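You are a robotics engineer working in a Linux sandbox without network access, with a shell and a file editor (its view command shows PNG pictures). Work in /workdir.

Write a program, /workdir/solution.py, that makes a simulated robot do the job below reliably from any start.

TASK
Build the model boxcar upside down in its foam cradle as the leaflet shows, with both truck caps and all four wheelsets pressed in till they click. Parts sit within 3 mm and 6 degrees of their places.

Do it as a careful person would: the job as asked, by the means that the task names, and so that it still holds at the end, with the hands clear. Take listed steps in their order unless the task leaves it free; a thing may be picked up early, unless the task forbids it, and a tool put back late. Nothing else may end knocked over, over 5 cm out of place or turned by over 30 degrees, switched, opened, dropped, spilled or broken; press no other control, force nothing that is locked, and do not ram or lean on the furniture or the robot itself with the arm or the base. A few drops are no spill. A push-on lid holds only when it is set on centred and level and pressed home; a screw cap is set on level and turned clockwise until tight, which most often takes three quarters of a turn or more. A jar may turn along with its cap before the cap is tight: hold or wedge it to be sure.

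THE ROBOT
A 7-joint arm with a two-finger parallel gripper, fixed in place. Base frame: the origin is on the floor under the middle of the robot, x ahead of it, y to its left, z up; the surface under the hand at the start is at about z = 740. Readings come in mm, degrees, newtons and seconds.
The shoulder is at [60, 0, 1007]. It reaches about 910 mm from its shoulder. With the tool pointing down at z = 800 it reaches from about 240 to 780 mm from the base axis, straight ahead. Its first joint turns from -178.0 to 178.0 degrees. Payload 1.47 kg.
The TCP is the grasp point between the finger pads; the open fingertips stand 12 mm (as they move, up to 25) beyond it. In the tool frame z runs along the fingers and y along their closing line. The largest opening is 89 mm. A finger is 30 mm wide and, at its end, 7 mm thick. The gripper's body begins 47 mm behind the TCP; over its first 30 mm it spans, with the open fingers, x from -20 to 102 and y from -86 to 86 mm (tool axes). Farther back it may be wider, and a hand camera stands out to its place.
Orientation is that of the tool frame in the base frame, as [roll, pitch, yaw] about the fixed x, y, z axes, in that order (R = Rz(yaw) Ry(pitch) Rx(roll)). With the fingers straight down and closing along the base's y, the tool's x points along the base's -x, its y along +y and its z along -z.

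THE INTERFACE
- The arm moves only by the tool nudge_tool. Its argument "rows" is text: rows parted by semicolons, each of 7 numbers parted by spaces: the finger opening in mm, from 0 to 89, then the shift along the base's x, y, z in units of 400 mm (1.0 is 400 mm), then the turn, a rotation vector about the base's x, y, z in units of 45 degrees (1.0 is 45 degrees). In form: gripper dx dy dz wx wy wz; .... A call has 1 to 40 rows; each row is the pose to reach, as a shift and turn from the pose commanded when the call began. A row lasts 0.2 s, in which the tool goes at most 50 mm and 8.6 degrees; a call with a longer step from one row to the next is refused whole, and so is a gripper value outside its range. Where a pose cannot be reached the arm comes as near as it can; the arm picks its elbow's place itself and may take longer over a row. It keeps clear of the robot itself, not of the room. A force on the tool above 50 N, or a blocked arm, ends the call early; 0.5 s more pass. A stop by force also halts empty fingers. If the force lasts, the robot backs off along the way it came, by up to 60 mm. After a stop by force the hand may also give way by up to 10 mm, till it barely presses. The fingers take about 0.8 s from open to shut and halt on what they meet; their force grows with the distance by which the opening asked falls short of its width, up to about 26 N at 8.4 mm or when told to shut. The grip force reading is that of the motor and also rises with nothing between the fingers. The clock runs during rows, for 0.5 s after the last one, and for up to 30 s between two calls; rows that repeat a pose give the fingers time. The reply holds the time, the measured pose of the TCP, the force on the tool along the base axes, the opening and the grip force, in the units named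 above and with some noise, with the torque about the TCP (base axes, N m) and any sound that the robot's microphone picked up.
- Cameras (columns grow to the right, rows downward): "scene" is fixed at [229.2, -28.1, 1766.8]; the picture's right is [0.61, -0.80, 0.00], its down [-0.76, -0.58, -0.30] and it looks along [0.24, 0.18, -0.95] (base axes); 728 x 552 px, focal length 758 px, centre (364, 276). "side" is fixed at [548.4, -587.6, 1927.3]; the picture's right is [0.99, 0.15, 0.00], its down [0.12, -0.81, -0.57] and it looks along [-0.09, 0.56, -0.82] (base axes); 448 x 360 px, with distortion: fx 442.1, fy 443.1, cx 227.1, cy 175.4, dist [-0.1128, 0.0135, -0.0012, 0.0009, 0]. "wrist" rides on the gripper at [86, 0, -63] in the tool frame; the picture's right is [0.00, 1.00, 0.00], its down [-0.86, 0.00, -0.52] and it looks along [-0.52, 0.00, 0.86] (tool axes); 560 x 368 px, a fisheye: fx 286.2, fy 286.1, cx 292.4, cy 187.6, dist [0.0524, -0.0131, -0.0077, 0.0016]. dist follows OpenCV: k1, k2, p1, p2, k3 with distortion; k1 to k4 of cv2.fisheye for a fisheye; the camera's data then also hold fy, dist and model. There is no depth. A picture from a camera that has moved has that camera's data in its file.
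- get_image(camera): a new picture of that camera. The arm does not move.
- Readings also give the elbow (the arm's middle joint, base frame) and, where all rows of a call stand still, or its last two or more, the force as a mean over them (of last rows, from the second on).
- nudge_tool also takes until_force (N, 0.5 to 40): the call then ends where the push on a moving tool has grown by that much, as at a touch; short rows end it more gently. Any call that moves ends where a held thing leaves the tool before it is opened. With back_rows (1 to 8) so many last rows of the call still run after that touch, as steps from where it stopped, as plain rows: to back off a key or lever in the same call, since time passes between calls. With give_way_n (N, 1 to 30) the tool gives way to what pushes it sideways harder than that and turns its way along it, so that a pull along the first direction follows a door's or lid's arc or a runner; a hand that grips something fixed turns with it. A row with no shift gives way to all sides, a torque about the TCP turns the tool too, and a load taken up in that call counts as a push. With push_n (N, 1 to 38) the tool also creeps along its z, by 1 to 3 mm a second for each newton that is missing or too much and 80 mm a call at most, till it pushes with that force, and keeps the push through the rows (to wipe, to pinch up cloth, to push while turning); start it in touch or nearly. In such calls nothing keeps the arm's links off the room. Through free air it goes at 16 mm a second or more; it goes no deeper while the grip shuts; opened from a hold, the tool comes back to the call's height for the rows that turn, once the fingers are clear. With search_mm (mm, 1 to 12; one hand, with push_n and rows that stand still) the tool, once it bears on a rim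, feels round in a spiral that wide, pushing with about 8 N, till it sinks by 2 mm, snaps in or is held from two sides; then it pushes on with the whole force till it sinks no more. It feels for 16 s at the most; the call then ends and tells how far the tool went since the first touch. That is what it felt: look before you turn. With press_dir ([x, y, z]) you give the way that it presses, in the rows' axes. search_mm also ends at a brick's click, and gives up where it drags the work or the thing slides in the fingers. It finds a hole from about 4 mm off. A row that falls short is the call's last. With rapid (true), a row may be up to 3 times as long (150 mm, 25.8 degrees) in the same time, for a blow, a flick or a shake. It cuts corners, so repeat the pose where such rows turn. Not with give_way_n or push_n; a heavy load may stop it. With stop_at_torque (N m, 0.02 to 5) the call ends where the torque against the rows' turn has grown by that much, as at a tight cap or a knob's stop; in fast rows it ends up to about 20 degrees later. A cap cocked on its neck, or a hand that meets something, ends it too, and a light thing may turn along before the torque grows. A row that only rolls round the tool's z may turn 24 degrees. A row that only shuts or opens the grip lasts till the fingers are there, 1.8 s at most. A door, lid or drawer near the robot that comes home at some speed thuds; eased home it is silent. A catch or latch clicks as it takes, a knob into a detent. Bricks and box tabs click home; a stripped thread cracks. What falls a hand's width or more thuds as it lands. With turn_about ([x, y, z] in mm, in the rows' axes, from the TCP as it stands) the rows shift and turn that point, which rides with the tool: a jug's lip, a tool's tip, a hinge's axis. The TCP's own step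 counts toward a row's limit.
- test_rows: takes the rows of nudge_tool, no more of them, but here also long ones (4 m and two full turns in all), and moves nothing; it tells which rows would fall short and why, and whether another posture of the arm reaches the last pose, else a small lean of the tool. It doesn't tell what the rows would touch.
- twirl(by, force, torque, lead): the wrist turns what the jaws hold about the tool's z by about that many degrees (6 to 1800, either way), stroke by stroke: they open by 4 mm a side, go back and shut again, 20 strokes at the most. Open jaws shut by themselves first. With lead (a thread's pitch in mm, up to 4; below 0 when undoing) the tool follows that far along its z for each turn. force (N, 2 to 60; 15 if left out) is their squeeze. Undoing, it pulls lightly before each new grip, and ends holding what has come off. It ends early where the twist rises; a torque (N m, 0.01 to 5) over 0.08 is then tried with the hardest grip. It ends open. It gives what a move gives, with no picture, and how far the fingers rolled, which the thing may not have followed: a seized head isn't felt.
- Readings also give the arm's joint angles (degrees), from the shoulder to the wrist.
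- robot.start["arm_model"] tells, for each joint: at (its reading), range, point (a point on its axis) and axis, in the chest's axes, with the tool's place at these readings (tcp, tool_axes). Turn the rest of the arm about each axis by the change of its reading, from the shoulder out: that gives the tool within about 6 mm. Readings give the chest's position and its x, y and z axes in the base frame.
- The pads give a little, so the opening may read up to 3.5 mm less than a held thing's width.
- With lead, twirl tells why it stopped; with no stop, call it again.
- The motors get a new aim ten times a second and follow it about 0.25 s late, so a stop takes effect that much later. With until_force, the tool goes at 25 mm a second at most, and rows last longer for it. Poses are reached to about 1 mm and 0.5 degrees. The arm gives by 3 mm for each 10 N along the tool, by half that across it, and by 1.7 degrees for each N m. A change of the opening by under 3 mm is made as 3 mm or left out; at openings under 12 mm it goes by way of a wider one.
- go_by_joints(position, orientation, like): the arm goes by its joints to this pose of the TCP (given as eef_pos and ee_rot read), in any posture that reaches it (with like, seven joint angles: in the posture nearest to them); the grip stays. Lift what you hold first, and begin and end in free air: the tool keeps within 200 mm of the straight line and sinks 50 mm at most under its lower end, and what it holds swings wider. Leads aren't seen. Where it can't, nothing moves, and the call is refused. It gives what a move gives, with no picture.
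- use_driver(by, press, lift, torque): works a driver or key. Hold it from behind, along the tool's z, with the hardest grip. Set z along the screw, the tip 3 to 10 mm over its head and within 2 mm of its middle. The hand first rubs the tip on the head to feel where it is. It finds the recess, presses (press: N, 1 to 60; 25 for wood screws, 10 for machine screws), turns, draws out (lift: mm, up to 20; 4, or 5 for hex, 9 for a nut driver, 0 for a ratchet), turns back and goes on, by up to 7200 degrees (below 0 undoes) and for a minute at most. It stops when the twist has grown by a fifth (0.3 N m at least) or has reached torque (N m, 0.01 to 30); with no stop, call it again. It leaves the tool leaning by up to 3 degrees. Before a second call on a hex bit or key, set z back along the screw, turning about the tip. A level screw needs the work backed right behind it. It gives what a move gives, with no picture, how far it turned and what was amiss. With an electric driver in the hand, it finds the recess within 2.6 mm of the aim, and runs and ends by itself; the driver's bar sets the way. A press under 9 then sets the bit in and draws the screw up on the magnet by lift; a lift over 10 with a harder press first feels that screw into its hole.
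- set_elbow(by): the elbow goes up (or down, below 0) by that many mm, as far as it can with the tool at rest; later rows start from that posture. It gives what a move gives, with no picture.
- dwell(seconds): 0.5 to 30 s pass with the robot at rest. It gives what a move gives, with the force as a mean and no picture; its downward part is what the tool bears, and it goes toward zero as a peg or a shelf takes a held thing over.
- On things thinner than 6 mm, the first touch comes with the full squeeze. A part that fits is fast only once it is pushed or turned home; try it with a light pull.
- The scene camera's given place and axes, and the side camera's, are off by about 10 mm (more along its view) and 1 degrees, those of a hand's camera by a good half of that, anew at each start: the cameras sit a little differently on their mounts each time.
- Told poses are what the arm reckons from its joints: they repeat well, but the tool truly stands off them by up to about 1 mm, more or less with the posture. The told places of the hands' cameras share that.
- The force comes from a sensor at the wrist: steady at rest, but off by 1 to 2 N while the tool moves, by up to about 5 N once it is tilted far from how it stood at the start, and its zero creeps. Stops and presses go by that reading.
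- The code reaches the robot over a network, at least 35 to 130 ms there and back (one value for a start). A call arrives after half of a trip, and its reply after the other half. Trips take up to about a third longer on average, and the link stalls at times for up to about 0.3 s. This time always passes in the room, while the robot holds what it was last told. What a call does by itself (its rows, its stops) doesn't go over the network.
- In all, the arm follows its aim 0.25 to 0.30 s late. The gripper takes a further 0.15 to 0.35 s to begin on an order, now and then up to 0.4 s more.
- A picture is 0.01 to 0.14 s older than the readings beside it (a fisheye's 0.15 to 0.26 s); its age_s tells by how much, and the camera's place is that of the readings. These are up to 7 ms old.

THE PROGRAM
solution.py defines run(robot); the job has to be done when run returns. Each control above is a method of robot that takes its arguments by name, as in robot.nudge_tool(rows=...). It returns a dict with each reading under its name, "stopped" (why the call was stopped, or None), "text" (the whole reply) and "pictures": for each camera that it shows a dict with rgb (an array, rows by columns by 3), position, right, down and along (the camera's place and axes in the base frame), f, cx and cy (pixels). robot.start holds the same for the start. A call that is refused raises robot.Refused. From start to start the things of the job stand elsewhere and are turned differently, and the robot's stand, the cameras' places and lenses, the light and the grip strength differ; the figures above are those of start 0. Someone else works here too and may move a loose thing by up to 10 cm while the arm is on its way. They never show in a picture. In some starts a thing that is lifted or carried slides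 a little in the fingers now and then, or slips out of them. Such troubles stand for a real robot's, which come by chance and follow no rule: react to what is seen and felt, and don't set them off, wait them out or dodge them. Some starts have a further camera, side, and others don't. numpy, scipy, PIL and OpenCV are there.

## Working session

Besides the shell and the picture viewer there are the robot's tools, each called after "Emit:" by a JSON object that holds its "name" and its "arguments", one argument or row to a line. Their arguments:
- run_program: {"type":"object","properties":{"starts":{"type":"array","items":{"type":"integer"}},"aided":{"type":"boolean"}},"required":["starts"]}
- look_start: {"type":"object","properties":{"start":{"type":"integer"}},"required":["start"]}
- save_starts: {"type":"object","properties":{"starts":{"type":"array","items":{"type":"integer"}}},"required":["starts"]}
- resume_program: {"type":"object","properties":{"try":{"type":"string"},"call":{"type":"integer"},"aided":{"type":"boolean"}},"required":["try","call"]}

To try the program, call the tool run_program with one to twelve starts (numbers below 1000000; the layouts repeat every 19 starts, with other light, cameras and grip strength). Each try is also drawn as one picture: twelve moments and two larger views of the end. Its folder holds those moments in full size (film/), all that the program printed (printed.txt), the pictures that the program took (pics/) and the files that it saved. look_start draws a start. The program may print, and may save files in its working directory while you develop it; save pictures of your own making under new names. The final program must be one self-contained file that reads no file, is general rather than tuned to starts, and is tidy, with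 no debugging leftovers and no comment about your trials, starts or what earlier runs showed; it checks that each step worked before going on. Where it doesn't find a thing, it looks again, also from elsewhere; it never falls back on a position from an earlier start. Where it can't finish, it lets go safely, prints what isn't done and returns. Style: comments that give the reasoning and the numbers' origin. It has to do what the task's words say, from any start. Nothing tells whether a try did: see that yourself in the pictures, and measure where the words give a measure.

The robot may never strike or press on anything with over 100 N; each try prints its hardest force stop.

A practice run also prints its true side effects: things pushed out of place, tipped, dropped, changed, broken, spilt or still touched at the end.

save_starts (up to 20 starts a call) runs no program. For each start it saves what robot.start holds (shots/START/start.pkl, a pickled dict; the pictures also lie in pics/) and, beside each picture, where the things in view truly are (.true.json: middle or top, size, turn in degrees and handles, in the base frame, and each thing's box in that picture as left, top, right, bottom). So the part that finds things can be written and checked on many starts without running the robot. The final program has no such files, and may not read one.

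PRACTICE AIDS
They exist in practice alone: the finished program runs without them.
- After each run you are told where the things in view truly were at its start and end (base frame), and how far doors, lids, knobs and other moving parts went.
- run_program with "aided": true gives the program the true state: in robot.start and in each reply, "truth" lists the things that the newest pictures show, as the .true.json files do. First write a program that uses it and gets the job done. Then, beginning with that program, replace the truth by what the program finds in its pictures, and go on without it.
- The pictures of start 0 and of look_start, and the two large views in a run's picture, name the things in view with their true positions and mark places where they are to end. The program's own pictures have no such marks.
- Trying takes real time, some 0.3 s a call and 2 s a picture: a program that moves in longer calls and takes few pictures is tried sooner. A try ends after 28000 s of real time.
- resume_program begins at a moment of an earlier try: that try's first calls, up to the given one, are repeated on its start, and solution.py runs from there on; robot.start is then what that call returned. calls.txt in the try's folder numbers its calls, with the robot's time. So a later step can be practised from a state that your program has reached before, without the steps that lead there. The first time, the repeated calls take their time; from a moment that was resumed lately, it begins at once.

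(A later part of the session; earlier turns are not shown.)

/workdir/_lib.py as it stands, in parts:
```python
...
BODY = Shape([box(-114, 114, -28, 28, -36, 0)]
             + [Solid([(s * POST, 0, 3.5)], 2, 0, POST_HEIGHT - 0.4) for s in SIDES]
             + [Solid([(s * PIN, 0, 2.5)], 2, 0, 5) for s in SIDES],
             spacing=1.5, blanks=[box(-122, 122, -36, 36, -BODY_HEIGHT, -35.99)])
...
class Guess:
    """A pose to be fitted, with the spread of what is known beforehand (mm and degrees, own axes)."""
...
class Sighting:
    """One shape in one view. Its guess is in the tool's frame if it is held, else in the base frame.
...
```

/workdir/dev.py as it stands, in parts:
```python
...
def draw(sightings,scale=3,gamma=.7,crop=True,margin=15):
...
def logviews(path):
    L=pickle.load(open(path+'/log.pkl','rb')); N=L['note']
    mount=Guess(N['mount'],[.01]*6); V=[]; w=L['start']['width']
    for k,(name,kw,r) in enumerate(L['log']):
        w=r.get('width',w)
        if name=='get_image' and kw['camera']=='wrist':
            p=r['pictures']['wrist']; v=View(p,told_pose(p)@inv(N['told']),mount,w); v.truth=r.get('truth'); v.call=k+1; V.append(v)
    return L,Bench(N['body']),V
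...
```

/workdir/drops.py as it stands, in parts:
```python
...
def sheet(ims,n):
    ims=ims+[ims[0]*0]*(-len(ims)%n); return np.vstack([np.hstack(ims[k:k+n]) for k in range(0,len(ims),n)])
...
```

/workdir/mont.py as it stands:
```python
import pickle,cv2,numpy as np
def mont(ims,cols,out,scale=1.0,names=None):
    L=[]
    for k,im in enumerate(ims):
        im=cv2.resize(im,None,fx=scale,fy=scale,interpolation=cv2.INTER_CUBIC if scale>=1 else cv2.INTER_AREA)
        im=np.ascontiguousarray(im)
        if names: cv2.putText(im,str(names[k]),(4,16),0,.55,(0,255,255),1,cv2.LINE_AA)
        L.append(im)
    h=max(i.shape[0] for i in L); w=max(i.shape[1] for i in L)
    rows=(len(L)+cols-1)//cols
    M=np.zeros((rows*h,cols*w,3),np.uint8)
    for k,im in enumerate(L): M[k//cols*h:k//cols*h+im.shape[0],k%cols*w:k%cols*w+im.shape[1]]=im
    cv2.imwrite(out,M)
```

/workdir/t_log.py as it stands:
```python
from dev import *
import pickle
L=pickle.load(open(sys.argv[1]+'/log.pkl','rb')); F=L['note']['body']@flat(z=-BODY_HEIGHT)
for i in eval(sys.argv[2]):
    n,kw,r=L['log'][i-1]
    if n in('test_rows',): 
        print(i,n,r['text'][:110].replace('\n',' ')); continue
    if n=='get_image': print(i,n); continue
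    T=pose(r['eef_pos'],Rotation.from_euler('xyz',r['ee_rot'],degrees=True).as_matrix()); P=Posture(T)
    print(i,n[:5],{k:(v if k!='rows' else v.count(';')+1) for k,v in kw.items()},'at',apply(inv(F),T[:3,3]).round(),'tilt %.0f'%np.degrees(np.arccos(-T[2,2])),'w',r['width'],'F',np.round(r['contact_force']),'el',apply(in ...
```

```bash
cd /workdir && sed -n 420,540p src/k_build.py; cat src/l_main.py; cat src/d_fit.py
```

```text
            force, beyond = {COUPLER: (TOUCH, 3), CAP: (TOUCH, -2.2)}.get(seat.kind, (4, 3))
            arm.feel(((home - arm.tool)[2, 3] - beyond) * UP, force, 0.7 if seat.kind is CAP else 1.0)
            short = (arm.tool - home)[2, 3] - SHORTFALL.get(seat.kind, 0)
            dbg('sunk', seat, round(short, 2))
            # Once it is well on the post, a part finds the rest of its way by itself.
            allowed = max(2.2, seat.lead / 2 - 1)
            # Feeling round for the hole would push a cap off the post's side, and swing the others in the jaws.
            if short > allowed and attempt and seat.kind in (WEIGHT, UNDERFRAME, TRUCK) and picker.holds():
                arm.push(8, search_mm=2.5)
                short = (arm.tool - home)[2, 3] - SHORTFALL.get(seat.kind, 0)
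                dbg('search', round(short, 2))
                arm.aim = arm.tool
            if not picker.holds():
                return
            if short < allowed:
                self.bench.forget(pilot.held)
                pilot.held = None
                seat.fill(self.bench)
                arm.jaws(picker.grasp.width + 8)
                arm.rise(25, 6)
                return
            arm.go(shifted(arm.aim, ((home - arm.tool)[2, 3] + seat.lead + 6) * UP), 4)
        if picker.holds():
            picker.doubt(pilot.held)
            picker.set_down()

    def over(self, T, side, height):
        """The upright tool over this place of the model, with the camera beyond that end."""
        heading = yaw_of(self.bench.body) + 90 - 90 * side
        return pose(T[:3, 3] + height * UP, downward(heading + wrap(yaw_of(T) - heading, 180)))

    def check(self, seat):
        """Looks whether the part that has just been let go lies in its seat."""
        T, kind = seat.pose(self.bench), seat.kind
        where = self.over(T @ flat(40), -seat.side, 65) if kind is COUPLER else self.over(T, seat.side, 65)
        if not self.pilot.travel(where, 70):
            return False
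        part = Sighting(self.arm.look(), kind.shape, Guess(T, [0.5, 0.5, 1.5, 1, 0.1 if kind is WHEELSET else 1, 3]))
        self.fit_scene(part.view, seat.side, [part], without=seat)
        dbg('check', seat, self.dev, untwist(inv(seat.pose(self.bench)) @ part.guess.T), round(part.agreement(), 2))
        seen = part.agreement() > 0.5 and seat.takes(part.guess.T, self.bench)
        seat.settle(part.guess.T if seen else seat.pose(self.bench), self.bench)
        return seen

    # ---- pressing

    def click_home(self, seat):
        """Presses with the shut fingers, which are rigid, harder step by step and no more than to the click."""
        arm, T = self.arm, seat.pose(self.bench)
        if seat.kind is CAP:
            T, top = flat(*T[:3, 3], yaw_of(self.bench.body)), CAP.high[2]
        else:
            # The 30 mm fingertips lie across the axle, moved out from the cap by 7 mm to clear it.
            T, top = T @ flat(7 * np.sign(seat.local[0, 3])), 2.25
        home = self.over(T, seat.side, top + tip_length(0))
        # The fingers meet a cap slowly and lightly, lest a jolt latch it too high.
        step, lightest = (0.5, 5) if seat.kind is CAP else (1, 8)
        if not (self.pilot.travel(shifted(home, 14 * UP), 0) and arm.feel(-18 * UP, TOUCH, step)):
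            return False
        short = (arm.tool - home)[2, 3]
        # A cap clicks at 8 to 11 N and a wheelset at 14 to 16 N. One that stands as low as it does when
        # it is home (0.3 and -2.1 mm, by touch) has clicked unheard, and is only made sure of.
        seat.clicked = abs(short - (0.3 if seat.kind is CAP else -2.1)) < 0.6
        for force in np.arange(lightest, 18 if seat.clicked else 28, 1.5) if abs(short) < 3.5 else ():
            arm.push(force)
            if {"snap", "click"} & set(arm.heard):
                seat.clicked = True
                break
        dbg('press', seat, round(short, 1), force if abs(short) < 3.5 else None, arm.heard, round((arm.tool - home)[2, 3], 1))
        arm.ease_off(32)
        if "pop" in arm.heard and seat.truck:
            # From about 20 N on an axle, the truck levers its cap off.
            cap = next(other for other in self.seats if other.kind is CAP and other.side == seat.side)
            cap.clicked = False
            arm.heard.clear()
            if not self.click_home(cap):
                raise Trouble(f"the {cap} came off")
        return seat.clicked

    def square(self, seat, tolerance):
        """Makes sure that a truck is in line with the body, if need be with the jaws on its side frames."""
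        arm, bench, felt = self.arm, self.bench, False
        for _ in range(4):
            if not self.pilot.travel(self.over(seat.pose(bench), seat.side, 65), 70):
                break
            seen = self.fit_scene(arm.look(), seat.side, [])
            dbg('final', self.dev)
            if abs(seat.swivel(bench)) < tolerance and (seen or felt):
                return
            # The pads do the last 12 degrees as they close, and the wrist the rest.
            goal = self.over(seat.pose(bench), seat.side, 7 + tip_length(48))
            turn = seat.swivel(bench) - np.clip(seat.swivel(bench), -12, 12)
            start = pose(goal[:3, 3], spin("z", turn) @ goal[:3, :3])
            if self.pilot.travel(shifted(start, 22 * UP)):
                arm.feel(-22 * UP, TOUCH, 2)
                if (arm.tool - goal)[2, 3] < 4:
                    arm.jaws(44)
                    arm.go(pose(arm.aim[:3, 3], goal[:3, :3]), rest=2)
                    dbg('square', turn, arm.width)
                    felt = arm.width < 49  # the truck is 48 mm wide when it lies flat between the pads
                    if felt:
                        self.swivelled(seat, seat.pose(bench))
                    arm.jaws(70)
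                arm.rise(30, 8)
        if abs(seat.swivel(bench)) > 5:
            raise Trouble(f"the {seat} stands askew")

    def swivelled(self, truck, T):
        """Notes how a truck stands. It takes its wheelsets along."""
        truck.settle(T, self.bench)
        for seat in self.seats:
            if seat.truck is truck and seat.thing:
                seat.thing.T = seat.pose(self.bench)


# ---------------------------------------------------------------- the job

def stand_clear(builder):
    """Lets go of what may still be in the hand, on the table if it can, and takes the hand away."""
    arm, pilot, bench = builder.arm, builder.pilot, builder.bench
    if builder.picker.holds():
        builder.picker.set_down()
    if not pilot.look_at(bench.body[:3, 3], 280):
        arm.rise(40)


def run(robot):
    builder = None
    try:
        pilot, found = locate_body(Arm(robot))
        survey(pilot, found)
        builder = Builder(pilot)
        bench = pilot.bench; NOTE['body'] = bench.body; NOTE['mount'] = pilot.arm.mount.T; NOTE['told'] = pilot.arm.told_mount; NOTE['leaflet'] = bench.leaflet; snap(pilot); dbg('things', [(t.kind.name[:7], round(t.score, 2)) for t in bench.things]); HOOK(builder)
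        builder.build()
    except Exception as trouble:  # whatever has gone wrong, the hand is to let go and stand clear
        print(f"Stopped: {trouble}.")
        dbg(traceback.format_exc())
    undone = builder.unfinished() if builder else [str(seat) for seat in leaflet_steps()]
    print("Not done: " + ", ".join(undone) + "." if undone else "The boxcar is built.")
    if builder:
        try:
            stand_clear(builder)
        except (Trouble, robot.Refused) as trouble:
            print(f"The hand could not be taken away: {trouble}.")
# ---------------------------------------------------------------- fitting shapes to pictures

class Guess:
    """A pose to be fitted, with the spread of what is known beforehand (mm and degrees, own axes)."""

    def __init__(self, T, spread):
        self.T, self.prior, self.spread = T.copy(), T.copy(), np.array(spread, float)


def told_pose(picture):
    axes = np.c_[picture["right"], picture["down"], picture["along"]]
    return pose(picture["position"], Rotation.from_matrix(axes).as_matrix())


class View:
    """A picture with its lens, the tool's pose and the opening of the fingers at that moment."""

    def __init__(self, picture, tool, mount, opening=None):
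        self.rgb = np.asarray(picture["rgb"], np.float32)[..., :3]
        self.focal = np.array([picture["f"], picture.get("fy", picture["f"])])
        self.centre = np.array([picture["cx"], picture["cy"]])
        self.fisheye = picture.get("model") == "fisheye"
        self.dist = np.array(picture.get("dist", np.zeros(5)), float)
        self.tool, self.mount, self.opening = tool, mount, opening
        self.slack = Guess(np.eye(4), [1e-4] * 6)
        # The root evens out the grain. Differences of hue count double: they have a third of the grain.
        tones = cv2.GaussianBlur(np.sqrt(self.rgb + 8) * 16, (0, 0), 0.5)
        self.tones = 2 * tones - tones.mean(-1, keepdims=True)

    def tensor(self):
        """The structure tensor: the local means of gx gx, gx gy and gy gy, over all colours."""
        gx, gy = (cv2.Sobel(self.tones, -1, *order) / 8 for order in ((1, 0), (0, 1)))
        return cv2.GaussianBlur(np.dstack([(a * b).sum(-1) for a, b in ((gx, gx), (gx, gy), (gy, gy))]), (0, 0), 1)

    def camera(self):
        return self.tool @ self.slack.T @ self.mount.T

    def project(self, points):
        """Pixels for points in the camera's frame."""
        x, z, k = points[..., :2], points[..., 2:], self.dist
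        if self.fisheye:
            t = np.arctan2(norm(x)[..., None], z)
            q = unit(x) * t * (1 + k[0] * t**2 + k[1] * t**4 + k[2] * t**6 + k[3] * t**8)
        else:
            q = x / np.maximum(z, 1e-3)
            r2 = np.minimum(norm(q)[..., None] ** 2, 2.0)
            q = q * (1 + k[0] * r2 + k[1] * r2**2 + k[4] * r2**3)
        return q * self.focal + self.centre

    def pixels(self, points):
        """Pixels for points in the base frame."""
        return self.project(apply(inv(self.camera()), points))

    def framed(self, uv, margin=3):
        height, width = self.rgb.shape[:2]
        inside = (uv >= margin).all(-1) & (uv <= np.array([width, height]) - 1 - margin).all(-1)
        # The fisheye's corners are black from about 1.05 focal lengths out.
        return inside & (norm((uv - self.centre) / self.focal) < 1.0)


def sample(image, uv):
    """Bilinear samples of a picture at an array of pixels."""
    x = np.clip(uv[..., 0], 0, image.shape[1] - 1.001)
    y = np.clip(uv[..., 1], 0, image.shape[0] - 1.001)
    i, j = y.astype(int), x.astype(int)
    a, b = (y - i)[..., None], (x - j)[..., None]
    return ((image[i, j] * (1 - b) + image[i, j + 1] * b) * (1 - a)
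            + (image[i + 1, j] * (1 - b) + image[i + 1, j + 1] * b) * a)


def sharpness(tensor, normals, grain):
    """How much of the change in the picture runs along these normals, 0 to 1; little if it is faint."""
    (xx, xy, yy), (x, y) = np.moveaxis(tensor, -1, 0), np.moveaxis(normals, -1, 0)
    return (xx * x * x + 2 * xy * x * y + yy * y * y) / (xx + yy + grain)


class Sighting:
    """One shape in one view. Its guess is in the tool's frame if it is held, else in the base frame.

    The screens are other sightings in that view which may stand in front of it.
    """

    def __init__(self, view, shape, guess, held=False, screens=()):
        self.view, self.shape, self.guess, self.held, self.screens = view, shape, guess, held, list(screens)

    def in_camera(self):
        camera = self.view.mount.T if self.held else self.view.camera()
        return inv(camera) @ self.guess.T

    def outline(self):
        """Finds the edge points in sight, their pixels, and the outward normals in the picture."""
        view, T = self.view, self.in_camera()
        rows, outer = self.shape.seen_edges(inv(T)[:3, 3])
        points = apply(T, rows[:, 0])
        uv = view.project(points)
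        seen = view.framed(uv) & (points[:, 2] > 10)
        screens = [(s.shape, s.in_camera()) for s in self.screens]
        if view.opening is not None:
            screens.append((finger_screen(round(view.opening)), inv(view.mount.T)))
        for shape, S in screens:
            seen[seen] = ~shape.hides(apply(inv(S), points[seen]), inv(S)[:3, 3])
        rows, points, self.uv = rows[seen], points[seen], uv[seen]
        self.points, self.outer = rows[:, 0], outer[seen]
        along = view.project(points + 0.1 * rows[:, 1] @ T[:3, :3].T) - self.uv
        outward = view.project(points + 0.1 * (rows[:, 2] + rows[:, 3]) @ T[:3, :3].T) - self.uv
        self.normals = unit(along[:, ::-1] * [1, -1])
        self.normals *= np.where((self.normals * outward).sum(1) < 0, -1, 1)[:, None]
        # Points that crowd on one pixel (far or foreshortened edges) share a single vote.
        self.share = np.minimum(1.0, norm(along) * 10 * self.shape.spacing / 2)
        return self

    def contrast(self, steps):
        """The change of colour per pixel across each edge point, at these distances from it."""
        uv = self.uv[:, None] + self.normals[:, None] * steps[:, None]
        across = self.normals[:, None] * 0.5
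        along = across[..., ::-1] * [2, -2]
        change = sum(sample(self.view.tones, uv + k * along + across)
                     - sample(self.view.tones, uv + k * along - across) for k in (-1, 0, 1))
        return norm(change) / 3

    def match(self, reach):
        """Pairs each edge point with the likeliest edge in the picture within so many pixels."""
        self.outline()
        steps = np.arange(-np.ceil(reach) - 1, np.ceil(reach) + 1.1, 0.5)
        c = self.contrast(steps)
        peaks = (c[:, 1:-1] >= c[:, :-2]) & (c[:, 1:-1] > c[:, 2:])
        k = 1 + np.argmax(peaks * np.sqrt(c[:, 1:-1]) * np.exp(-(steps[1:-1] / reach) ** 2), axis=1)
        i = np.arange(len(k))
        before, peak, after = c[i, k - 1], c[i, k], c[i, k + 1]
        self.gaps = steps[k] + 0.25 * np.clip((after - before) / (2 * peak - before - after + 1e-6), -1, 1)
        self.targets = self.uv + self.normals * self.gaps[:, None]
        # Grain and soft shadows change by up to 3 levels a pixel, true edges by 6 and more.
        self.strength = peaks.any(1) * peak**4 / (peak**4 + 5.0**4)
        self.weights = self.strength * self.share * np.where(self.outer, 1.0, 0.3)

    def equations(self, scale):
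        """The residuals, their robust weights, and their slopes by each guess that they depend on."""
        view, T = self.view, self.in_camera()
        points = apply(T, self.points)
        uv = view.project(points)
        residuals = ((self.targets - uv) * self.normals).sum(1)
        slope = np.stack([((view.project(points + 0.01 * e) - uv) * self.normals).sum(1) * 100
                          for e in np.eye(3)], axis=1)

        def by_twist(frame):
            g = slope @ frame[:3, :3]
            return np.c_[g, np.radians(np.cross(apply(inv(frame), points), g))]

        slopes = {self.guess: by_twist(T), view.mount: -by_twist(np.eye(4))}
        if not self.held:
            slopes[view.slack] = -by_twist(inv(view.mount.T))
        return residuals, self.weights / (1 + (residuals / scale) ** 2) ** 2, slopes

    def support(self, moves):
        """For each move of the guess: how much of the shape then lies on edges, and at which pixels."""
        if not len(self.outline().points):
            return np.zeros(len(moves)), None
        every = len(self.points) // 200 + 1
        points = np.c_[self.points, np.ones(len(self.points))][::every]
        uv = self.view.project(np.einsum("nij,mj->nmi", (self.in_camera() @ moves)[:, :3], points))
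        tensor = cv2.remap(self.view.tensor, uv.astype(np.float32), None, cv2.INTER_LINEAR)
        return every * sharpness(tensor, self.normals[::every], 20) ** 2 @ self.share[::every], uv

    def leads(self, moves):
        """Poses, of those that these moves lead to, that put the most of the shape on edges; best first."""
        start, (scores, uv) = self.guess.T, self.support(np.array(moves))
        while scores.max() > 0:
            best = scores.argmax()
            yield start @ moves[best]
            scores[norm(uv - uv[best]).max(1) < 5] = 0

    def hunt(self, moves, tries=3):
        """Fits the guess from where it is and from the best leads, and keeps the likeliest outcome."""
        guess, start, results = self.guess, self.guess.T, []
        for T in [start, *itertools.islice(self.leads(moves), tries)]:
            guess.T = guess.prior = T
            fit([self], [guess], (3, 2, 1.5))
            results.append((self.evidence() - 2 * min(norm((guess.T - start)[:3, 3]), 2), guess.T))
        guess.T = guess.prior = max(results, key=lambda result: result[0])[1]

    def swivel(self, reach):
        """Turns the guess about its z to where the shape lies best on the edges."""
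        turns = [flat(yaw=yaw) for yaw in range(-reach, reach + 1)]
        self.guess.T = self.guess.prior = next(self.leads(turns), self.guess.T)

    def evidence(self):
        """A vote for each edge point that lies on an edge of its own direction, and some off for the others."""
        self.match(1.5)
        aligned = sharpness(sample(self.view.tensor, self.targets), self.normals, 4)
        return self.share @ (self.strength * aligned * np.exp(-self.gaps**2) - 0.25)

    def agreement(self):
        """The share of the outline that lies within about a pixel of an edge in the picture."""
        self.match(1.5)
        votes = self.share * self.outer
        return (votes * self.strength * np.exp(-self.gaps**2 / 2)).sum() / max(votes.sum(), 8.0)


def fit(sightings, guesses, reaches=(5, 3, 2, 1.5, 1.5)):
    """Moves the guesses till the shapes lie on their edges: Gauss-Newton with a shrinking search."""
    at = {g: slice(6 * k, 6 * k + 6) for k, g in enumerate(guesses)}
    for reach in reaches:
        for sighting in sightings:
            sighting.match(reach)
        for _ in range(3):
            H = np.diag(np.concatenate([g.spread**-2.0 for g in guesses]))
            b = H @ np.concatenate([untwist(inv(g.T) @ g.prior) for g in guesses])
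            for sighting in sightings:
                residuals, weights, slopes = sighting.equations(0.8 * reach)
                slopes = {g: J for g, J in slopes.items() if g in at}
                for g, J in slopes.items():
                    b[at[g]] += J.T @ (weights * residuals)
                    for h, K in slopes.items():
                        H[at[g], at[h]] += J.T @ (K * weights[:, None])
            step = np.linalg.solve(H, b)
            for g in guesses:
                g.T = g.T @ twist(step[at[g]])


def register(sightings):
    """Finds their view's slack, from shapes whose poses are known.

    The arm's reckoning and the body's play in its cradle add up to 3 mm. That is more than a fit
    pulls in where edges run side by side, so the fit is also tried from the best of a grid of shifts.
    """
    view, results = sightings[0].view, []
    shifts = np.array(list(itertools.product(np.arange(-3.5, 3.6, 0.25), np.arange(-2.5, 2.6, 0.25), [0])))
    moves = view.tool @ twists(np.c_[-shifts, 0 * shifts]) @ inv(view.tool)
    scores = sum(s.support(inv(s.guess.T) @ moves @ s.guess.T)[0] for s in sightings)
    start = np.zeros(3)
    for doubt in (0, 12, 12, 12):  # where little is in sight, a dozen votes may come by chance
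        view.slack.T = pose(start)
        fit(sightings, [view.slack], (2, 1.5))
        merit = sum(s.evidence() for s in sightings) - 5 * norm(view.slack.T[:3, 3]) ** 2 - doubt
        results.append((merit, view.slack.T))
        start = shifts[scores.argmax()]
        scores[norm(shifts - start) < 0.8] = 0
    view.slack.T = max(results, key=lambda result: result[0])[1]
```

```bash
cd /workdir && python t_log.py runs/048_start374 "range(148,232)" | cut -c1-260
```

```text
148 nudge {'rows': 36} at [-23. -97.  72.] tilt 0 w 66.2 F [-1. -0.  0.] el [  24. -429.  557.] J [48, 3, 5, 142, 0, 35, 141]  
149 nudge {'rows': 4} at [-23. -98.  71.] tilt 0 w 66.2 F [-1. -0.  0.] el [  24. -429.  556.] J [48, 3, 5, 142, 0, 34, 141]  
150 nudge {'rows': 3} at [-23. -98.  71.] tilt 0 w 88.9 F [-1.  0.  0.] el [  24. -429.  556.] J [48, 3, 5, 142, 0, 34, 141]  
151 get_image
152 nudge {'rows': 3} at [-23. -98.  71.] tilt 0 w 23.8 F [-0. -0.  0.] el [  24. -429.  556.] J [48, 3, 5, 142, 0, 34, 141]  
153 nudge {'rows': 3} at [ -21. -100.   52.] tilt 0 w 23.8 F [-0. -0.  0.] el [  23. -416.  553.] J [47, 6, 5, 143, -1, 31, 141]  
154 nudge {'rows': 18, 'until_force': 2.0} at [-21. -99.  26.] tilt 0 w 23.8 F [-0. -0.  0.] el [  18. -393.  546.] J [52, 10, 1, 143, 0, 26, 140]  
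155 nudge {'rows': 3} at [-21. -99.  26.] tilt 0 w 11.9 F [-0. -0.  0.] el [  19. -394.  546.] J [52, 10, 1, 143, 0, 26, 140]  
156 nudge {'rows': 5} at [-22. -99.  56.] tilt 0 w 11.9 F [-1. -0.  0.] el [  22. -418.  554.] J [51, 5, 1, 143, 0, 32, 140]  
157 test_rows every row is in reach
158 nudge {'rows': 36} at [130. -84. 124.] tilt 0 w 11.9 F [-0.  0.  0.] el [  44. -446.  560.] J [38, 0, -6, 135, 0, 45, -103]  
159 nudge {'rows': 5} at [132.  -1. 124.] tilt 0 w 11.9 F [-1. -4.  1.] el [  45. -375.  538.] J [43, 14, -10, 117, 3, 49, -104]  
160 nudge {'rows': 2} at [131.  -1. 124.] tilt 0 w 11.9 F [-1. -4.  1.] el [  45. -375.  538.] J [43, 14, -10, 117, 3, 49, -104]  
161 get_image
162 nudge {'rows': 4} at [130.  -1. 124.] tilt 1 w 11.9 F [-2. -6.  3.] el [  47. -375.  538.] J [42, 14, -9, 117, 5, 49, -105]  
163 nudge {'rows': 2} at [130.  -1. 123.] tilt 1 w 11.9 F [-2. -6.  2.] el [  46. -374.  538.] J [42, 14, -9, 117, 5, 49, -105]  
164 get_image
165 nudge {'rows': 4} at [130.  -1. 123.] tilt 1 w 11.9 F [-3. -5.  2.] el [  46. -374.  538.] J [42, 14, -9, 117, 4, 49, -104]  
166 nudge {'rows': 2} at [130.  -1. 122.] tilt 1 w 11.9 F [-2. -5.  2.] el [  46. -374.  538.] J [42, 14, -9, 117, 4, 49, -104]  
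167 get_image
168 nudge {'rows': 4} at [130.  -1. 122.] tilt 2 w 12.2 F [-3. -6.  3.] el [  47. -374.  537.] J [42, 15, -9, 117, 6, 50, -105]  
169 nudge {'rows': 2} at [129.  -1. 122.] tilt 2 w 12.2 F [-3. -6.  3.] el [  47. -373.  537.] J [42, 15, -9, 117, 6, 49, -105]  
170 get_image
171 nudge {'rows': 4} at [129.  -1. 122.] tilt 0 w 12.2 F [-3. -6.  4.] el [  45. -375.  538.] J [43, 14, -9, 117, 3, 48, -102]  
172 nudge {'rows': 22, 'until_force': 2.0} at [129.  -0. 121.] tilt 0 w 12.2 F [-2. -5.  2.] el [  44. -375.  538.] J [43, 14, -9, 117, 3, 48, -102] stopped in row 3: the force on the tool changed by as much as was asked; the commanded pos 
173 nudge {'rows': 2} at [128.  -0. 124.] tilt 0 w 12.2 F [-2. -4. -1.] el [  45. -376.  539.] J [43, 14, -9, 118, 3, 48, -102]  
174 nudge {'rows': 2} at [128.  -0. 124.] tilt 0 w 12.2 F [-2. -4. -0.] el [  45. -377.  539.] J [43, 14, -9, 118, 3, 48, -102]  
175 get_image
176 nudge {'rows': 4} at [133.   0. 117.] tilt 1 w 13.0 F [-2. -6.  4.] el [  46. -372.  536.] J [43, 15, -9, 117, 2, 48, -101]  
177 nudge {'rows': 2} at [133.   0. 117.] tilt 1 w 13.0 F [-2. -6.  4.] el [  45. -371.  536.] J [43, 15, -9, 117, 2, 48, -101]  
178 get_image
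179 nudge {'rows': 4} at [128.  -0. 118.] tilt 2 w 13.0 F [-2. -7.  5.] el [  44. -375.  538.] J [43, 14, -9, 118, 1, 47, -102]  
180 nudge {'rows': 2} at [128.  -0. 118.] tilt 2 w 13.0 F [-2. -7.  4.] el [  44. -374.  538.] J [43, 14, -9, 118, 1, 47, -102]  
181 get_image
182 nudge {'rows': 4} at [131.   0. 112.] tilt 1 w 13.0 F [-2. -6.  4.] el [  46. -370.  535.] J [42, 16, -9, 118, 4, 47, -104]  
183 nudge {'rows': 2} at [131.  -0. 112.] tilt 1 w 13.0 F [-2. -6.  4.] el [  47. -370.  536.] J [42, 16, -9, 118, 4, 47, -104]  
184 get_image
185 nudge {'rows': 4} at [123.   0. 115.] tilt 1 w 12.2 F [-4. -2.  2.] el [  45. -373.  537.] J [42, 15, -8, 118, 4, 48, -102]  
186 nudge {'rows': 22, 'until_force': 2.0} at [123.   0. 110.] tilt 1 w 12.2 F [-3. -2.  1.] el [  46. -370.  536.] J [42, 15, -8, 118, 4, 47, -103] stopped in row 8: the force on the tool changed by as much as was asked; the commanded pos 
187 nudge {'rows': 4} at [124.   0. 119.] tilt 1 w 12.2 F [-3. -1. -0.] el [  46. -374.  537.] J [42, 15, -8, 118, 4, 48, -102]  
188 nudge {'rows': 2} at [124.   0. 119.] tilt 1 w 12.2 F [-2. -1.  0.] el [  46. -375.  538.] J [42, 14, -8, 118, 4, 48, -102]  
189 get_image
190 nudge {'rows': 4} at [134.  -2. 114.] tilt 2 w 12.2 F [-2. -4.  1.] el [  49. -372.  536.] J [41, 15, -8, 118, 5, 48, -103]  
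191 nudge {'rows': 2} at [134.  -2. 114.] tilt 2 w 12.2 F [-2. -3.  1.] el [  49. -372.  536.] J [41, 15, -8, 118, 5, 48, -103]  
192 get_image
193 nudge {'rows': 4} at [124.   2. 114.] tilt 1 w 12.2 F [-4. -2.  2.] el [  47. -371.  536.] J [42, 15, -8, 117, 4, 48, -104]  
194 nudge {'rows': 2} at [124.   2. 114.] tilt 1 w 12.2 F [-3. -2.  1.] el [  47. -371.  536.] J [42, 15, -8, 118, 4, 48, -104]  
195 get_image
196 nudge {'rows': 4} at [129.  -1. 113.] tilt 1 w 13.0 F [-6. -2.  2.] el [  47. -371.  536.] J [41, 16, -8, 117, 4, 48, -102]  
197 nudge {'rows': 2} at [129.  -1. 113.] tilt 1 w 13.0 F [-6. -2.  2.] el [  47. -371.  536.] J [41, 16, -8, 117, 4, 48, -102]  
198 get_image
199 nudge {'rows': 4} at [124.   0. 120.] tilt 1 w 12.2 F [-0. -0.  0.] el [  45. -375.  538.] J [42, 14, -8, 118, 1, 48, -102]  
200 nudge {'rows': 21, 'until_force': 2.0} at [124.   0. 108.] tilt 1 w 12.2 F [-1. -0.  0.] el [  45. -370.  535.] J [42, 16, -8, 118, 1, 46, -102] stopped in row 14: the force on the tool changed by as much as was asked; the commanded po 
201 nudge {'rows': 3} at [124.   1. 108.] tilt 1 w 20.5 F [-0. -0.  0.] el [  46. -369.  535.] J [42, 16, -8, 118, 1, 46, -102]  
202 nudge {'rows': 6} at [124.   1. 133.] tilt 1 w 20.5 F [-0. -0. -0.] el [  44. -380.  540.] J [42, 13, -7, 117, 1, 50, -102]  
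203 test_rows every row is in reach
204 nudge {'rows': 3} at [120.   0. 133.] tilt 0 w 20.5 F [-0. -0.  0.] el [  45. -381.  541.] J [42, 13, -7, 117, 2, 50, -101]  
205 nudge {'rows': 3} at [120.   0. 133.] tilt 0 w 70.6 F [-0. -0.  0.] el [  45. -381.  541.] J [42, 13, -7, 117, 2, 50, -101]  
206 get_image
207 test_rows every row is in reach
208 nudge {'rows': 33} at [270.  68.  73.] tilt 0 w 70.6 F [-0. -0.  0.] el [  63. -271.  458.] J [43, 41, -27, 89, 21, 55, 55]  
209 nudge {'rows': 3} at [270.  68.  73.] tilt 0 w 88.9 F [-1. -0.  0.] el [  63. -271.  458.] J [43, 41, -27, 89, 21, 55, 55]  
210 get_image
211 nudge {'rows': 3} at [270.  68.  73.] tilt 0 w 60.1 F [-1. -0. -0.] el [  63. -271.  458.] J [43, 41, -27, 89, 21, 55, 55]  
212 nudge {'rows': 3} at [269.  69.  54.] tilt 0 w 60.1 F [-0. -0.  0.] el [  64. -266.  451.] J [43, 42, -26, 90, 22, 53, 55]  
213 nudge {'rows': 18, 'until_force': 2.0} at [269.  69.  28.] tilt 0 w 60.1 F [-0. -0.  0.] el [  66. -258.  440.] J [42, 45, -25, 90, 23, 50, 54]  
214 nudge {'rows': 3} at [269.  69.  28.] tilt 0 w 47.9 F [-0. -0.  0.] el [  66. -258.  440.] J [42, 45, -25, 90, 23, 50, 54]  
215 nudge {'rows': 5} at [269.  69.  58.] tilt 0 w 47.9 F [-0. -0. -0.] el [  65. -268.  453.] J [42, 42, -26, 90, 22, 53, 55]  
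216 set_e {'by': 100} at [269.  69.  58.] tilt 0 w 47.9 F [-0. -0.  0.] el [  83. -276.  459.] J [36, 40, -17, 90, 14, 52, 60]  
217 test_rows every row is in reach
218 nudge {'rows': 36} at [ -80. -141.  126.] tilt 0 w 47.9 F [-0. -0.  0.] el [  33. -493.  565.] J [66, -9, -3, 145, -1, 44, -72]  
219 nudge {'rows': 8} at [-80.  -0. 126.] tilt 0 w 47.9 F [-1. -0.  0.] el [  -1. -377.  538.] J [62, 14, -4, 116, 1, 49, -78]  
220 nudge {'rows': 2} at [-80.  -0. 126.] tilt 0 w 47.9 F [-1. -0.  0.] el [  -0. -378.  538.] J [62, 14, -4, 116, 1, 49, -78]  
221 get_image
222 nudge {'rows': 4} at [-81.  -0. 115.] tilt 0 w 47.9 F [-1. -0.  2.] el [  -2. -373.  535.] J [62, 16, -4, 117, 1, 48, -78]  
223 nudge {'rows': 2} at [-81.  -0. 115.] tilt 0 w 47.9 F [-0.  0.  2.] el [  -2. -373.  535.] J [62, 16, -4, 117, 1, 48, -78]  
224 get_image
225 nudge {'rows': 4} at [-81.  -1. 114.] tilt 1 w 47.9 F [-0. -0.  0.] el [  -1. -375.  536.] J [62, 15, -4, 118, 1, 46, -78]  
226 nudge {'rows': 2} at [-81.  -1. 114.] tilt 1 w 47.9 F [-0. -0.  0.] el [  -1. -375.  536.] J [62, 15, -4, 118, 1, 46, -78]  
227 get_image
228 nudge {'rows': 19, 'until_force': 4} at [-82.  -1.  99.] tilt 1 w 47.9 F [-1.  0.  0.] el [  -3. -368.  533.] J [62, 17, -4, 118, 1, 44, -78] stopped in row 19: the force on the tool changed by as much as was asked; the commanded po 
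229 nudge {'rows': 3} at [-82.  -1.  99.] tilt 1 w 56.2 F [-1. -0.  0.] el [  -3. -368.  533.] J [62, 17, -4, 118, 1, 44, -78]  
230 nudge {'rows': 6} at [-81.  -1. 124.] tilt 1 w 56.2 F [-0. -0.  0.] el [   1. -379.  538.] J [61, 14, -4, 117, 1, 48, -78]  
231 test_rows every row is in reach
```

```bash
cd /workdir && cat dev.py | head -80; cat t_411.py; grep -n "" runs/048_start374/dev.txt | sed -n 1,110p | cut -c1-220
```

```text
import pickle,sys,glob
ns={}
def load():
    src=''.join(open(f).read() for f in sorted(glob.glob('/workdir/src/[a-k]_*.py')))
    open('/workdir/_lib.py','w').write(src)
load()
from _lib import *
from mont import mont
def mount_of(start):
    T=pose(start['eef_pos'],Rotation.from_euler('xyz',start['ee_rot'],degrees=True).as_matrix())
    return inv(T)@told_pose(start['pictures']['wrist'])
def draw(sightings,scale=3,gamma=.7,crop=True,margin=15):
    v=sightings[0].view
    im=np.clip(255*(v.rgb/255)**gamma,0,255).astype('uint8')[:,:,::-1]
    im=cv2.resize(im,None,fx=scale,fy=scale,interpolation=cv2.INTER_CUBIC)
    U=[]
    for s in sightings:
        s.outline(); U.append(s.uv)
        for q,o in zip(s.uv,s.outer):
            cv2.circle(im,tuple((((q+.5)*scale-.5)*16).astype(int).tolist()),12,(0,255,0) if o else (255,255,0),-1,cv2.LINE_AA,4)
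    U=np.vstack(U)
    if crop and len(U):
        a=np.maximum(U.min(0)-margin,0); b=U.max(0)+margin
        im=im[int(a[1]*scale):int(b[1]*scale),int(a[0]*scale):int(b[0]*scale)]
    return im
def shapefit(make,par,free,sightings,guesses,reaches=(4,3,2,1.5,1.5,1.2),sp=1.0):
    """joint fit of shape parameters and poses"""
    par=dict(par); p0=dict(par)
    at={g:slice(6*k,6*k+6) for k,g in enumerate(guesses)}; n=6*len(guesses); m=len(free)
    for reach in reaches:
        sh=make(**par); shs=[make(**{**par,k:par[k]+1e-4}) for k in free]
        H=np.diag(np.concatenate([g.spread**-2.0 for g in guesses]+[np.ones(m)/sp**2]))
        b=H@np.concatenate([untwist(inv(g.T)@g.prior) for g in guesses]+[[p0[k]-par[k] for k in free]])
        R=[]
        for s in sightings:
            mine=getattr(s,'vary',True)
            if mine: s.shape=sh
            s.match(reach)
            r,w,sl=s.equations(.8*reach)
            J=np.zeros((len(r),n+m))
            for g,K in sl.items():
                if g in at: J[:,at[g]]=K
            T=s.in_camera(); eye=inv(T)[:3,3]
            if mine:
              for j,s2 in enumerate(shs):
                E=s2.all_edges(eye)
                if len(E)!=len(sh.all_edges(eye)): print('count',free[j]); continue
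                J[:,n+j]=((s.view.project(apply(T,E[s.index,0]))-s.uv)*s.normals).sum(1)*1e4
            H+=J.T@(J*w[:,None]); b+=J.T@(w*r); R.append((r,w))
        d=np.linalg.solve(H,b)
        for g in guesses: g.T=g.T@twist(d[at[g]])
        for j,k in enumerate(free): par[k]+=d[n+j]
    sd=np.sqrt(np.diag(np.linalg.inv(H)))
    r=np.concatenate([x[0] for x in R]); w=np.concatenate([x[1] for x in R])
    print('rms',np.sqrt((r*r*w).sum()/w.sum()).round(3),' '.join('%s=%.2f(%.2f)'%(k,par[k],sd[n+j]) for j,k in enumerate(free)))
    sh=make(**par)
    for s in sightings:
        if getattr(s,'vary',True): s.shape=sh
    return par
np.set_printoptions(precision=2,suppress=True,linewidth=180)
NAMES={'steel weight':WEIGHT,'underframe':UNDERFRAME,'knuckle coupler':COUPLER,'truck frame':TRUCK,'truck cap':CAP,'wheelset':WHEELSET}
def true_things(truth):
    out=[]
    for t in (truth['things'] if isinstance(truth,dict) else truth):
        k=NAMES.get(t['name'])
        if k: 
            T=flat(*t['centre'],t['yaw'])@pose(-k.middle); out.append(Thing(k,T))
    return out
def logviews(path):
    L=pickle.load(open(path+'/log.pkl','rb')); N=L['note']
    mount=Guess(N['mount'],[.01]*6); V=[]; w=L['start']['width']
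    for k,(name,kw,r) in enumerate(L['log']):
        w=r.get('width',w)
        if name=='get_image' and kw['camera']=='wrist':
            p=r['pictures']['wrist']; v=View(p,told_pose(p)@inv(N['told']),mount,w); v.truth=r.get('truth'); v.call=k+1; V.append(v)
    return L,Bench(N['body']),V
def bgr(v,gamma=1): return np.clip(255*(v.rgb/255)**gamma,0,255).astype('uint8')[:,:,::-1].copy()
def wire(im,v,blocks,col=(0,255,0),scale=1):
    for b in np.reshape(blocks,(-1,4,3)):
        s=np.array(list(itertools.product((-1,1),repeat=3))); c=b[0]+s@b[1:]
from dev import *
import json
L=pickle.load(open('runs/043_start411/log.pkl','rb')); N=L['note']
def view_of(run,i,opening=70):
    d=json.load(open(f'{run}/pics/{i:03d}_wrist.json')); d['rgb']=cv2.imread(f'{run}/pics/{i:03d}_wrist.png')[:,:,::-1]
    return View(d,told_pose(d)@inv(N['told']),Guess(N['mount'],[.01]*6),opening)
class P: pass
ims=[]
for i in (339,368,440,514,585):
    bench=Bench(N['body']); bench.leaflet=N['leaflet']
    p=P(); p.arm=P(); p.bench=bench; p.arm.robot=P(); p.arm.robot.log=[]
    import _lib; _lib.NOTE={}; _lib.dbg=lambda *a:None
    b=Builder(p); k=4 if i==339 else 5
    for s in b.seats[:k+1]: s.fill(bench)
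    seat=b.seats[k]; T=seat.pose(bench); v=view_of('runs/042_start411',i)
    part=Sighting(v,TRUCK.shape,Guess(T,[0.5,0.5,1.5,1,1,3]))
    b.fit_scene(v,seat.side,[part],without=seat)
    print(i,b.dev,untwist(inv(T)@part.guess.T),round(part.agreement(),2),seat.takes(part.guess.T,bench))
    im=draw([part],4,margin=25); raw=draw([Sighting(v,Shape([box(0,.1,0,.1,0,.1)]),part.guess)],4,crop=False)
    a=np.maximum(part.uv.min(0)-25,0); ims.append(np.vstack([cv2.resize(im,(420,420)),cv2.resize(raw[int(a[1]*4):int(a[1]*4)+im.shape[0],int(a[0]*4):int(a[0]*4)+im.shape[1]],(420,420))]))
cv2.imwrite('v/a.png',np.hstack(ims))
1:37 things [('underfr', 0.79), ('wheelse', 0.74), ('truck f', 0.84), ('truck f', 0.82), ('coupler', 0.8), ('steel w', 0.67), ('wheelse', 0.73), ('wheelse', 0.71), ('coupler', 0.71), ('truck c', 0.79), ('wheelse', 0.61),
2:40 approach steel weight w22 turn 0 tilt 0 slide 0 skew 0 moved [-0.73 -0.65 -0.    0.   -0.   -0.43] agree 0.88 True
3:43 down False -0.1
4:44 shut 22.0 22
5:49 measure slack [ 0.38 -0.45  0.2  -0.05] body 0.95 truck [] hand [-0.58  0.19  0.45  0.02 -0.01 -0.08] 0.94
6:49 off [ 0.29 -0.28 20.76  0.16  0.1   0.15]
7:52 measure slack [ 0.02 -0.35  0.2  -0.08] body 0.91 truck [] hand [-0.57  0.23  0.41  0.03 -0.   -0.1 ] 0.91
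8:52 off [ 0.31  0.62  9.15 -0.31 -0.15 -0.35]
9:55 measure slack [ 0.23 -0.12  0.09 -0.12] body 0.92 truck [] hand [-0.53  0.23  0.45  0.01 -0.04 -0.13] 0.92
10:55 off [-0.18 -0.39  9.49  0.15  0.06  0.18]
11:56 sunk steel weight 0.29
12:62 check steel weight slack [ 0.15 -0.36  0.12 -0.05] body 0.95 truck [] [-0.33  0.37  0.05 -0.18 -0.1   0.05] 0.96
13:66 approach underframe w30 turn 180 tilt 0 slide 0 skew 0 moved [ 0.91  0.29 -0.   -0.    0.   -0.08] agree 0.9 True
14:69 down True 6.29
15:81 examine underframe [   6. -129.    7.] -> [  32. -146.    6.] flat 0 [0.51, 0.5] 0.88
16:85 approach underframe w30 turn 180 tilt 0 slide 0 skew 0 moved [-0.28  0.2   0.46 -0.   -0.   -0.16] agree 0.89 True
17:88 down False -0.21
18:89 shut 29.9 30
19:94 measure slack [ 0.3  -0.35  0.   -0.02] body 0.97 truck [] hand [ 0.58 -0.23  0.32 -0.15  0.17 -0.1 ] 0.85
20:94 off [ 0.71 -0.12 33.81  0.1  -0.23  0.08]
21:97 measure slack [ 0.09 -0.49 -0.   -0.03] body 0.98 truck [] hand [ 0.69 -0.29  0.16 -0.35  0.11 -0.05] 0.82
22:97 off [ 0.06  0.18 22.72 -0.31  0.27  0.1 ]
23:98 sunk underframe 0.42
24:104 check underframe slack [ 0.33 -0.4   0.11 -0.05] body 0.97 truck [] [-0.18  0.26 -0.2   0.2  -0.07  0.07] 0.89
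25:108 approach coupler w12 turn 180 tilt 0 slide 0 skew 0 moved [-0.16  0.75  0.32 -0.   -0.    0.24] agree 0.95 True
26:111 down False -0.46
27:112 shut 11.9 12
28:117 measure slack [ 0.16  0.16 -0.08 -0.09] body 0.97 truck [] hand [-0.35 -0.47  1.33 -0.04  0.05  0.38] 0.92
29:117 off [-1.56 -0.65 31.32  0.09 -0.11  0.59]
30:120 measure slack [ 0.35 -0.01 -0.04 -0.04] body 0.97 truck [] hand [-0.33 -0.44  1.31 -0.06  0.07  0.39] 0.92
31:120 off [-0.31  0.61 18.19  0.01 -0.09 -0.17]
32:123 measure slack [ 0.37 -0.19 -0.13 -0.04] body 0.98 truck [] hand [-0.36 -0.43  1.36 -0.06  0.13  0.38] 0.92
33:123 off [-0.05  0.03 18.29  0.03 -0.14 -0.17]
34:124 sunk coupler at the left end 0.79
35:130 check coupler at the left end slack [ 0.14 -0.05 -0.2  -0.09] body 0.97 truck [] [ 0.1  -0.16  0.31  0.3  -0.03 -0.16] 0.94
36:135 approach coupler w54.5 turn 90 tilt 0 slide 12 skew 0 moved [ 0.43 -0.19 -0.04  0.    0.    0.41] agree 0.93 True
37:138 down True -1.47
38:140 shut 54.4 54.5
39:144 set down [  -8.19 -127.77   22.58] lean 0 -> 0 True 1.1 54.4
40:151 approach coupler w12 turn 180 tilt 0 slide 0 skew 0 moved [-2.52  0.4   0.16 -0.   -0.    0.23] agree 0.96 True
41:154 down False -0.2
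42:155 shut 11.9 12
43:161 measure slack [ 0.38  0.24  0.02 -0.04] body 0.07 truck [] hand [  2.43  -0.36 -11.76  -0.01  -1.18   0.04] 0.64
44:161 off [ 2.49  0.51 19.35 -0.3   1.24  0.12]
45:164 measure slack [ 0.19  1.24  0.03 -0.1 ] body 0.19 truck [] hand [  2.56  -1.11 -11.63  -0.04  -1.23   0.95] 0.64
46:164 off [ 0.66 -0.39 18.79 -0.08 -0.02  0.91]
47:167 measure slack [ 0.25  0.03  0.05 -0.06] body 0.08 truck [] hand [  2.43  -1.2  -11.44  -0.13  -2.07   0.95] 0.67
48:167 off [-0.33  1.22 18.85 -0.26  1.02  0.14]
49:170 measure slack [ 0.1  -0.12  0.05 -0.04] body 0.07 truck [] hand [ 1.89 -1.66 -9.88 -0.18  0.17  1.42] 0.63
50:170 off [ 0.38  0.61 18.39 -0.3  -2.35  0.63]
51:172 sunk coupler at the right end 17.36
52:175 measure slack [-0.05 -0.23  0.01 -0.02] body 0.05 truck [] hand [-1.72 -1.8  -2.   -0.11  0.86  1.87] 0.48
53:175 off [-3.94  0.25 27.53  0.09 -0.74  0.67]
54:178 measure slack [-0.29  0.59 -0.04  0.04] body 0.50 truck [] hand [ 3.22 -0.97 -2.65 -0.04  1.34  0.1 ] 0.42
55:178 off [ 6.53 -0.99 19.48 -0.1  -0.67 -1.88]
56:181 measure slack [-0.26  0.43  0.06 -0.12] body 0.17 truck [] hand [ 0.17 -0.59  0.44 -0.04 -0.67 -0.54] 0.37
57:181 off [-1.74  0.03 24.59  0.32  2.14 -0.35]
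58:184 measure slack [-0.44  0.46  0.02 -0.14] body 0.18 truck [] hand [ 4.47 -1.44 -3.73  0.01 -0.56  1.04] 0.46
59:184 off [ 4.68 -0.3  14.84  0.13  0.06  1.4 ]
60:186 sunk coupler at the right end 13.19
61:189 measure slack [-0.22 -0.16 -0.   -0.05] body 0.06 truck [] hand [-0.99 -2.31 -3.72 -0.16 -1.99  2.9 ] 0.76
62:189 off [-8.42 -1.13 22.83  0.34  1.06  1.65]
63:192 measure slack [-0.67 -0.6   0.    0.03] body 0.07 truck [] hand [ 3.92 -0.71 -2.68 -0.03 -0.61 -0.13] 0.41
64:192 off [ 7.23  2.42 18.62  0.01 -0.96 -3.09]
65:195 measure slack [-0.29 -0.12 -0.   -0.02] body 0.07 truck [] hand [-1.09 -2.4  -2.91 -0.05 -0.9   3.09] 0.75
66:195 off [-7.91 -2.08 18.42  0.02  0.33  3.38]
67:198 measure slack [-0.25  0.64 -0.14  0.06] body 0.52 truck [] hand [ 5.62  0.3  -8.52 -0.04  0.79 -1.27] 0.39
68:198 off [ 4.91  0.69 10.86 -0.53 -1.88 -4.13]
69:200 sunk coupler at the right end 5.78
70:206 check coupler at the right end slack [-0.41  1.77  0.07 -0.17] body 0.29 truck [] [-0.91 -0.42  1.29  0.85 -1.57  3.03] 0.63
71:210 approach truck frame w48 turn 0 tilt 0 slide 0 skew 0 moved [-0.71  0.18  0.19  0.   -0.   -0.21] agree 0.92 True
72:213 down False -0.45
73:214 shut 47.9 48
74:221 measure slack [0.58 0.44 0.07 0.02] body 0.15 truck [] hand [-1.15  0.28  0.85  0.32 -0.2  -0.21] 0.9
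75:221 off [ 0.52 -0.73 27.31 -0.28 -0.03 -0.24]
76:224 measure slack [-0.33  0.1   0.08 -0.34] body 0.21 truck [] hand [-1.15  0.29  0.84  0.35 -0.19 -0.23] 0.92
77:224 off [ 0.85 -0.28 16.04 -0.24 -0.03  0.11]
78:227 measure slack [ 0.2   0.41  0.04 -0.13] body 0.86 truck [] hand [-1.18  0.31  0.83  0.5  -0.17 -0.23] 0.89
79:227 off [-0.42 -0.25 15.31  0.19 -0.21 -0.08]
80:228 sunk truck frame at the left end 0.21
81:234 check truck frame at the left end slack [-0.03  0.4   0.02 -0.11] body 0.93 truck [] [ 0.63 -0.26  0.73  0.22 -0.65 -0.07] 0.84
82:238 approach truck frame w4 turn 0 tilt 0 slide 0 skew 0 moved [-0.29 -0.15  0.51 -0.   -0.    0.01] agree 0.89 True
83:241 down False 0.43
84:242 shut 4.0 4
85:246 set down [349.06  41.92  31.75] lean 0 -> 0 True 1.3 4.0
86:252 approach truck frame w48 turn 0 tilt 0 slide 0 skew 0 moved [-0.36  0.05  0.59  0.    0.    0.17] agree 0.89 True
87:255 down False -0.05
88:256 shut 47.9 48
89:262 measure slack [ 0.97 -0.57  0.05 -0.09] body 0.92 truck [] hand [ 0.23  0.16 -0.1  -0.1  -0.45  0.01] 0.89
90:262 off [-2.13  0.5  26.09  0.2  -0.5   0.32]
91:265 measure slack [ 1.79 -0.64  0.16 -0.09] body 0.96 truck [] hand [ 0.24  0.14 -0.06 -0.15 -0.37  0.04] 0.87
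92:265 off [-0.56 -0.11 16.02  0.03  0.08 -0.15]
93:266 sunk truck frame at the right end 0.51
94:272 check truck frame at the right end slack [ 1.26 -0.48 -0.   -0.08] body 0.90 truck [] [ 0.32 -0.13 -1.06 -4.55 -0.37 -0.17] 0.85
95:272 give up truck frame at the right end
96:282 examine truck frame [80.  0. 79.] -> [80. -0. 78.] askew 5 [0.35, -0.66] 0.84
97:285 approach truck frame pinch w48 tilt 0 incline -5 cost 6 rel 0
98:288 down False 0.12
99:289 shut 47.9 48.000000000000114
100:294 set down [  93.97 -119.01   29.27] lean 0 -> 0 False 0.1 47.9
101:307 examine truck frame [  90. -119.    8.] -> [  90. -119.    9.] flat 0 [0.62, 0.6] 0.9
102:311 approach truck frame w48 turn 0 tilt 0 slide 0 skew 0 moved [-0.56 -0.14 -0.77 -0.   -0.   -0.03] agree 0.92 True
103:314 down False 0.04
104:315 shut 47.9 48
105:320 measure slack [ 0.78 -0.8  -0.05 -0.15] body 0.93 truck [] hand [-1.07  0.26  0.74  0.39 -0.18 -0.05] 0.87
106:320 off [-1.55  0.49 27.27 -0.37 -0.39  0.04]
107:323 measure slack [ 1.54 -0.89  0.11 -0.12] body 0.94 truck [] hand [-0.99  0.23  0.84  0.35 -0.13 -0.06] 0.88
108:323 off [-0.32 -0.47 15.37  0.11 -0.06  0.02]
109:324 sunk truck frame at the right end 0.17
110:330 check truck frame at the right end slack [ 0.81 -0.69  0.07 -0.14] body 0.91 truck [] [ 0.18 -0.2  -0.74 -4.31 -0.23  0.46] 0.87
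```

```bash
cd /workdir && cat > t_374.py <<'E'
from dev import *
from drops import sheet
L,b,V=logviews('runs/048_start374'); ims=[]
for v in V:
    if v.call in eval(sys.argv[1]):
        s=Sighting(v,BODY,Guess(b.body,[1e-3]*6)); 
        im=draw([s],1.5,crop=False); cv2.putText(im,str(v.call),(3,22),0,.8,(0,0,255),2); ims.append(im)
cv2.imwrite('v/a.png',sheet(ims,2))
E
python t_374.py "(130,161,206,221)"
```

```text
(no output)
```

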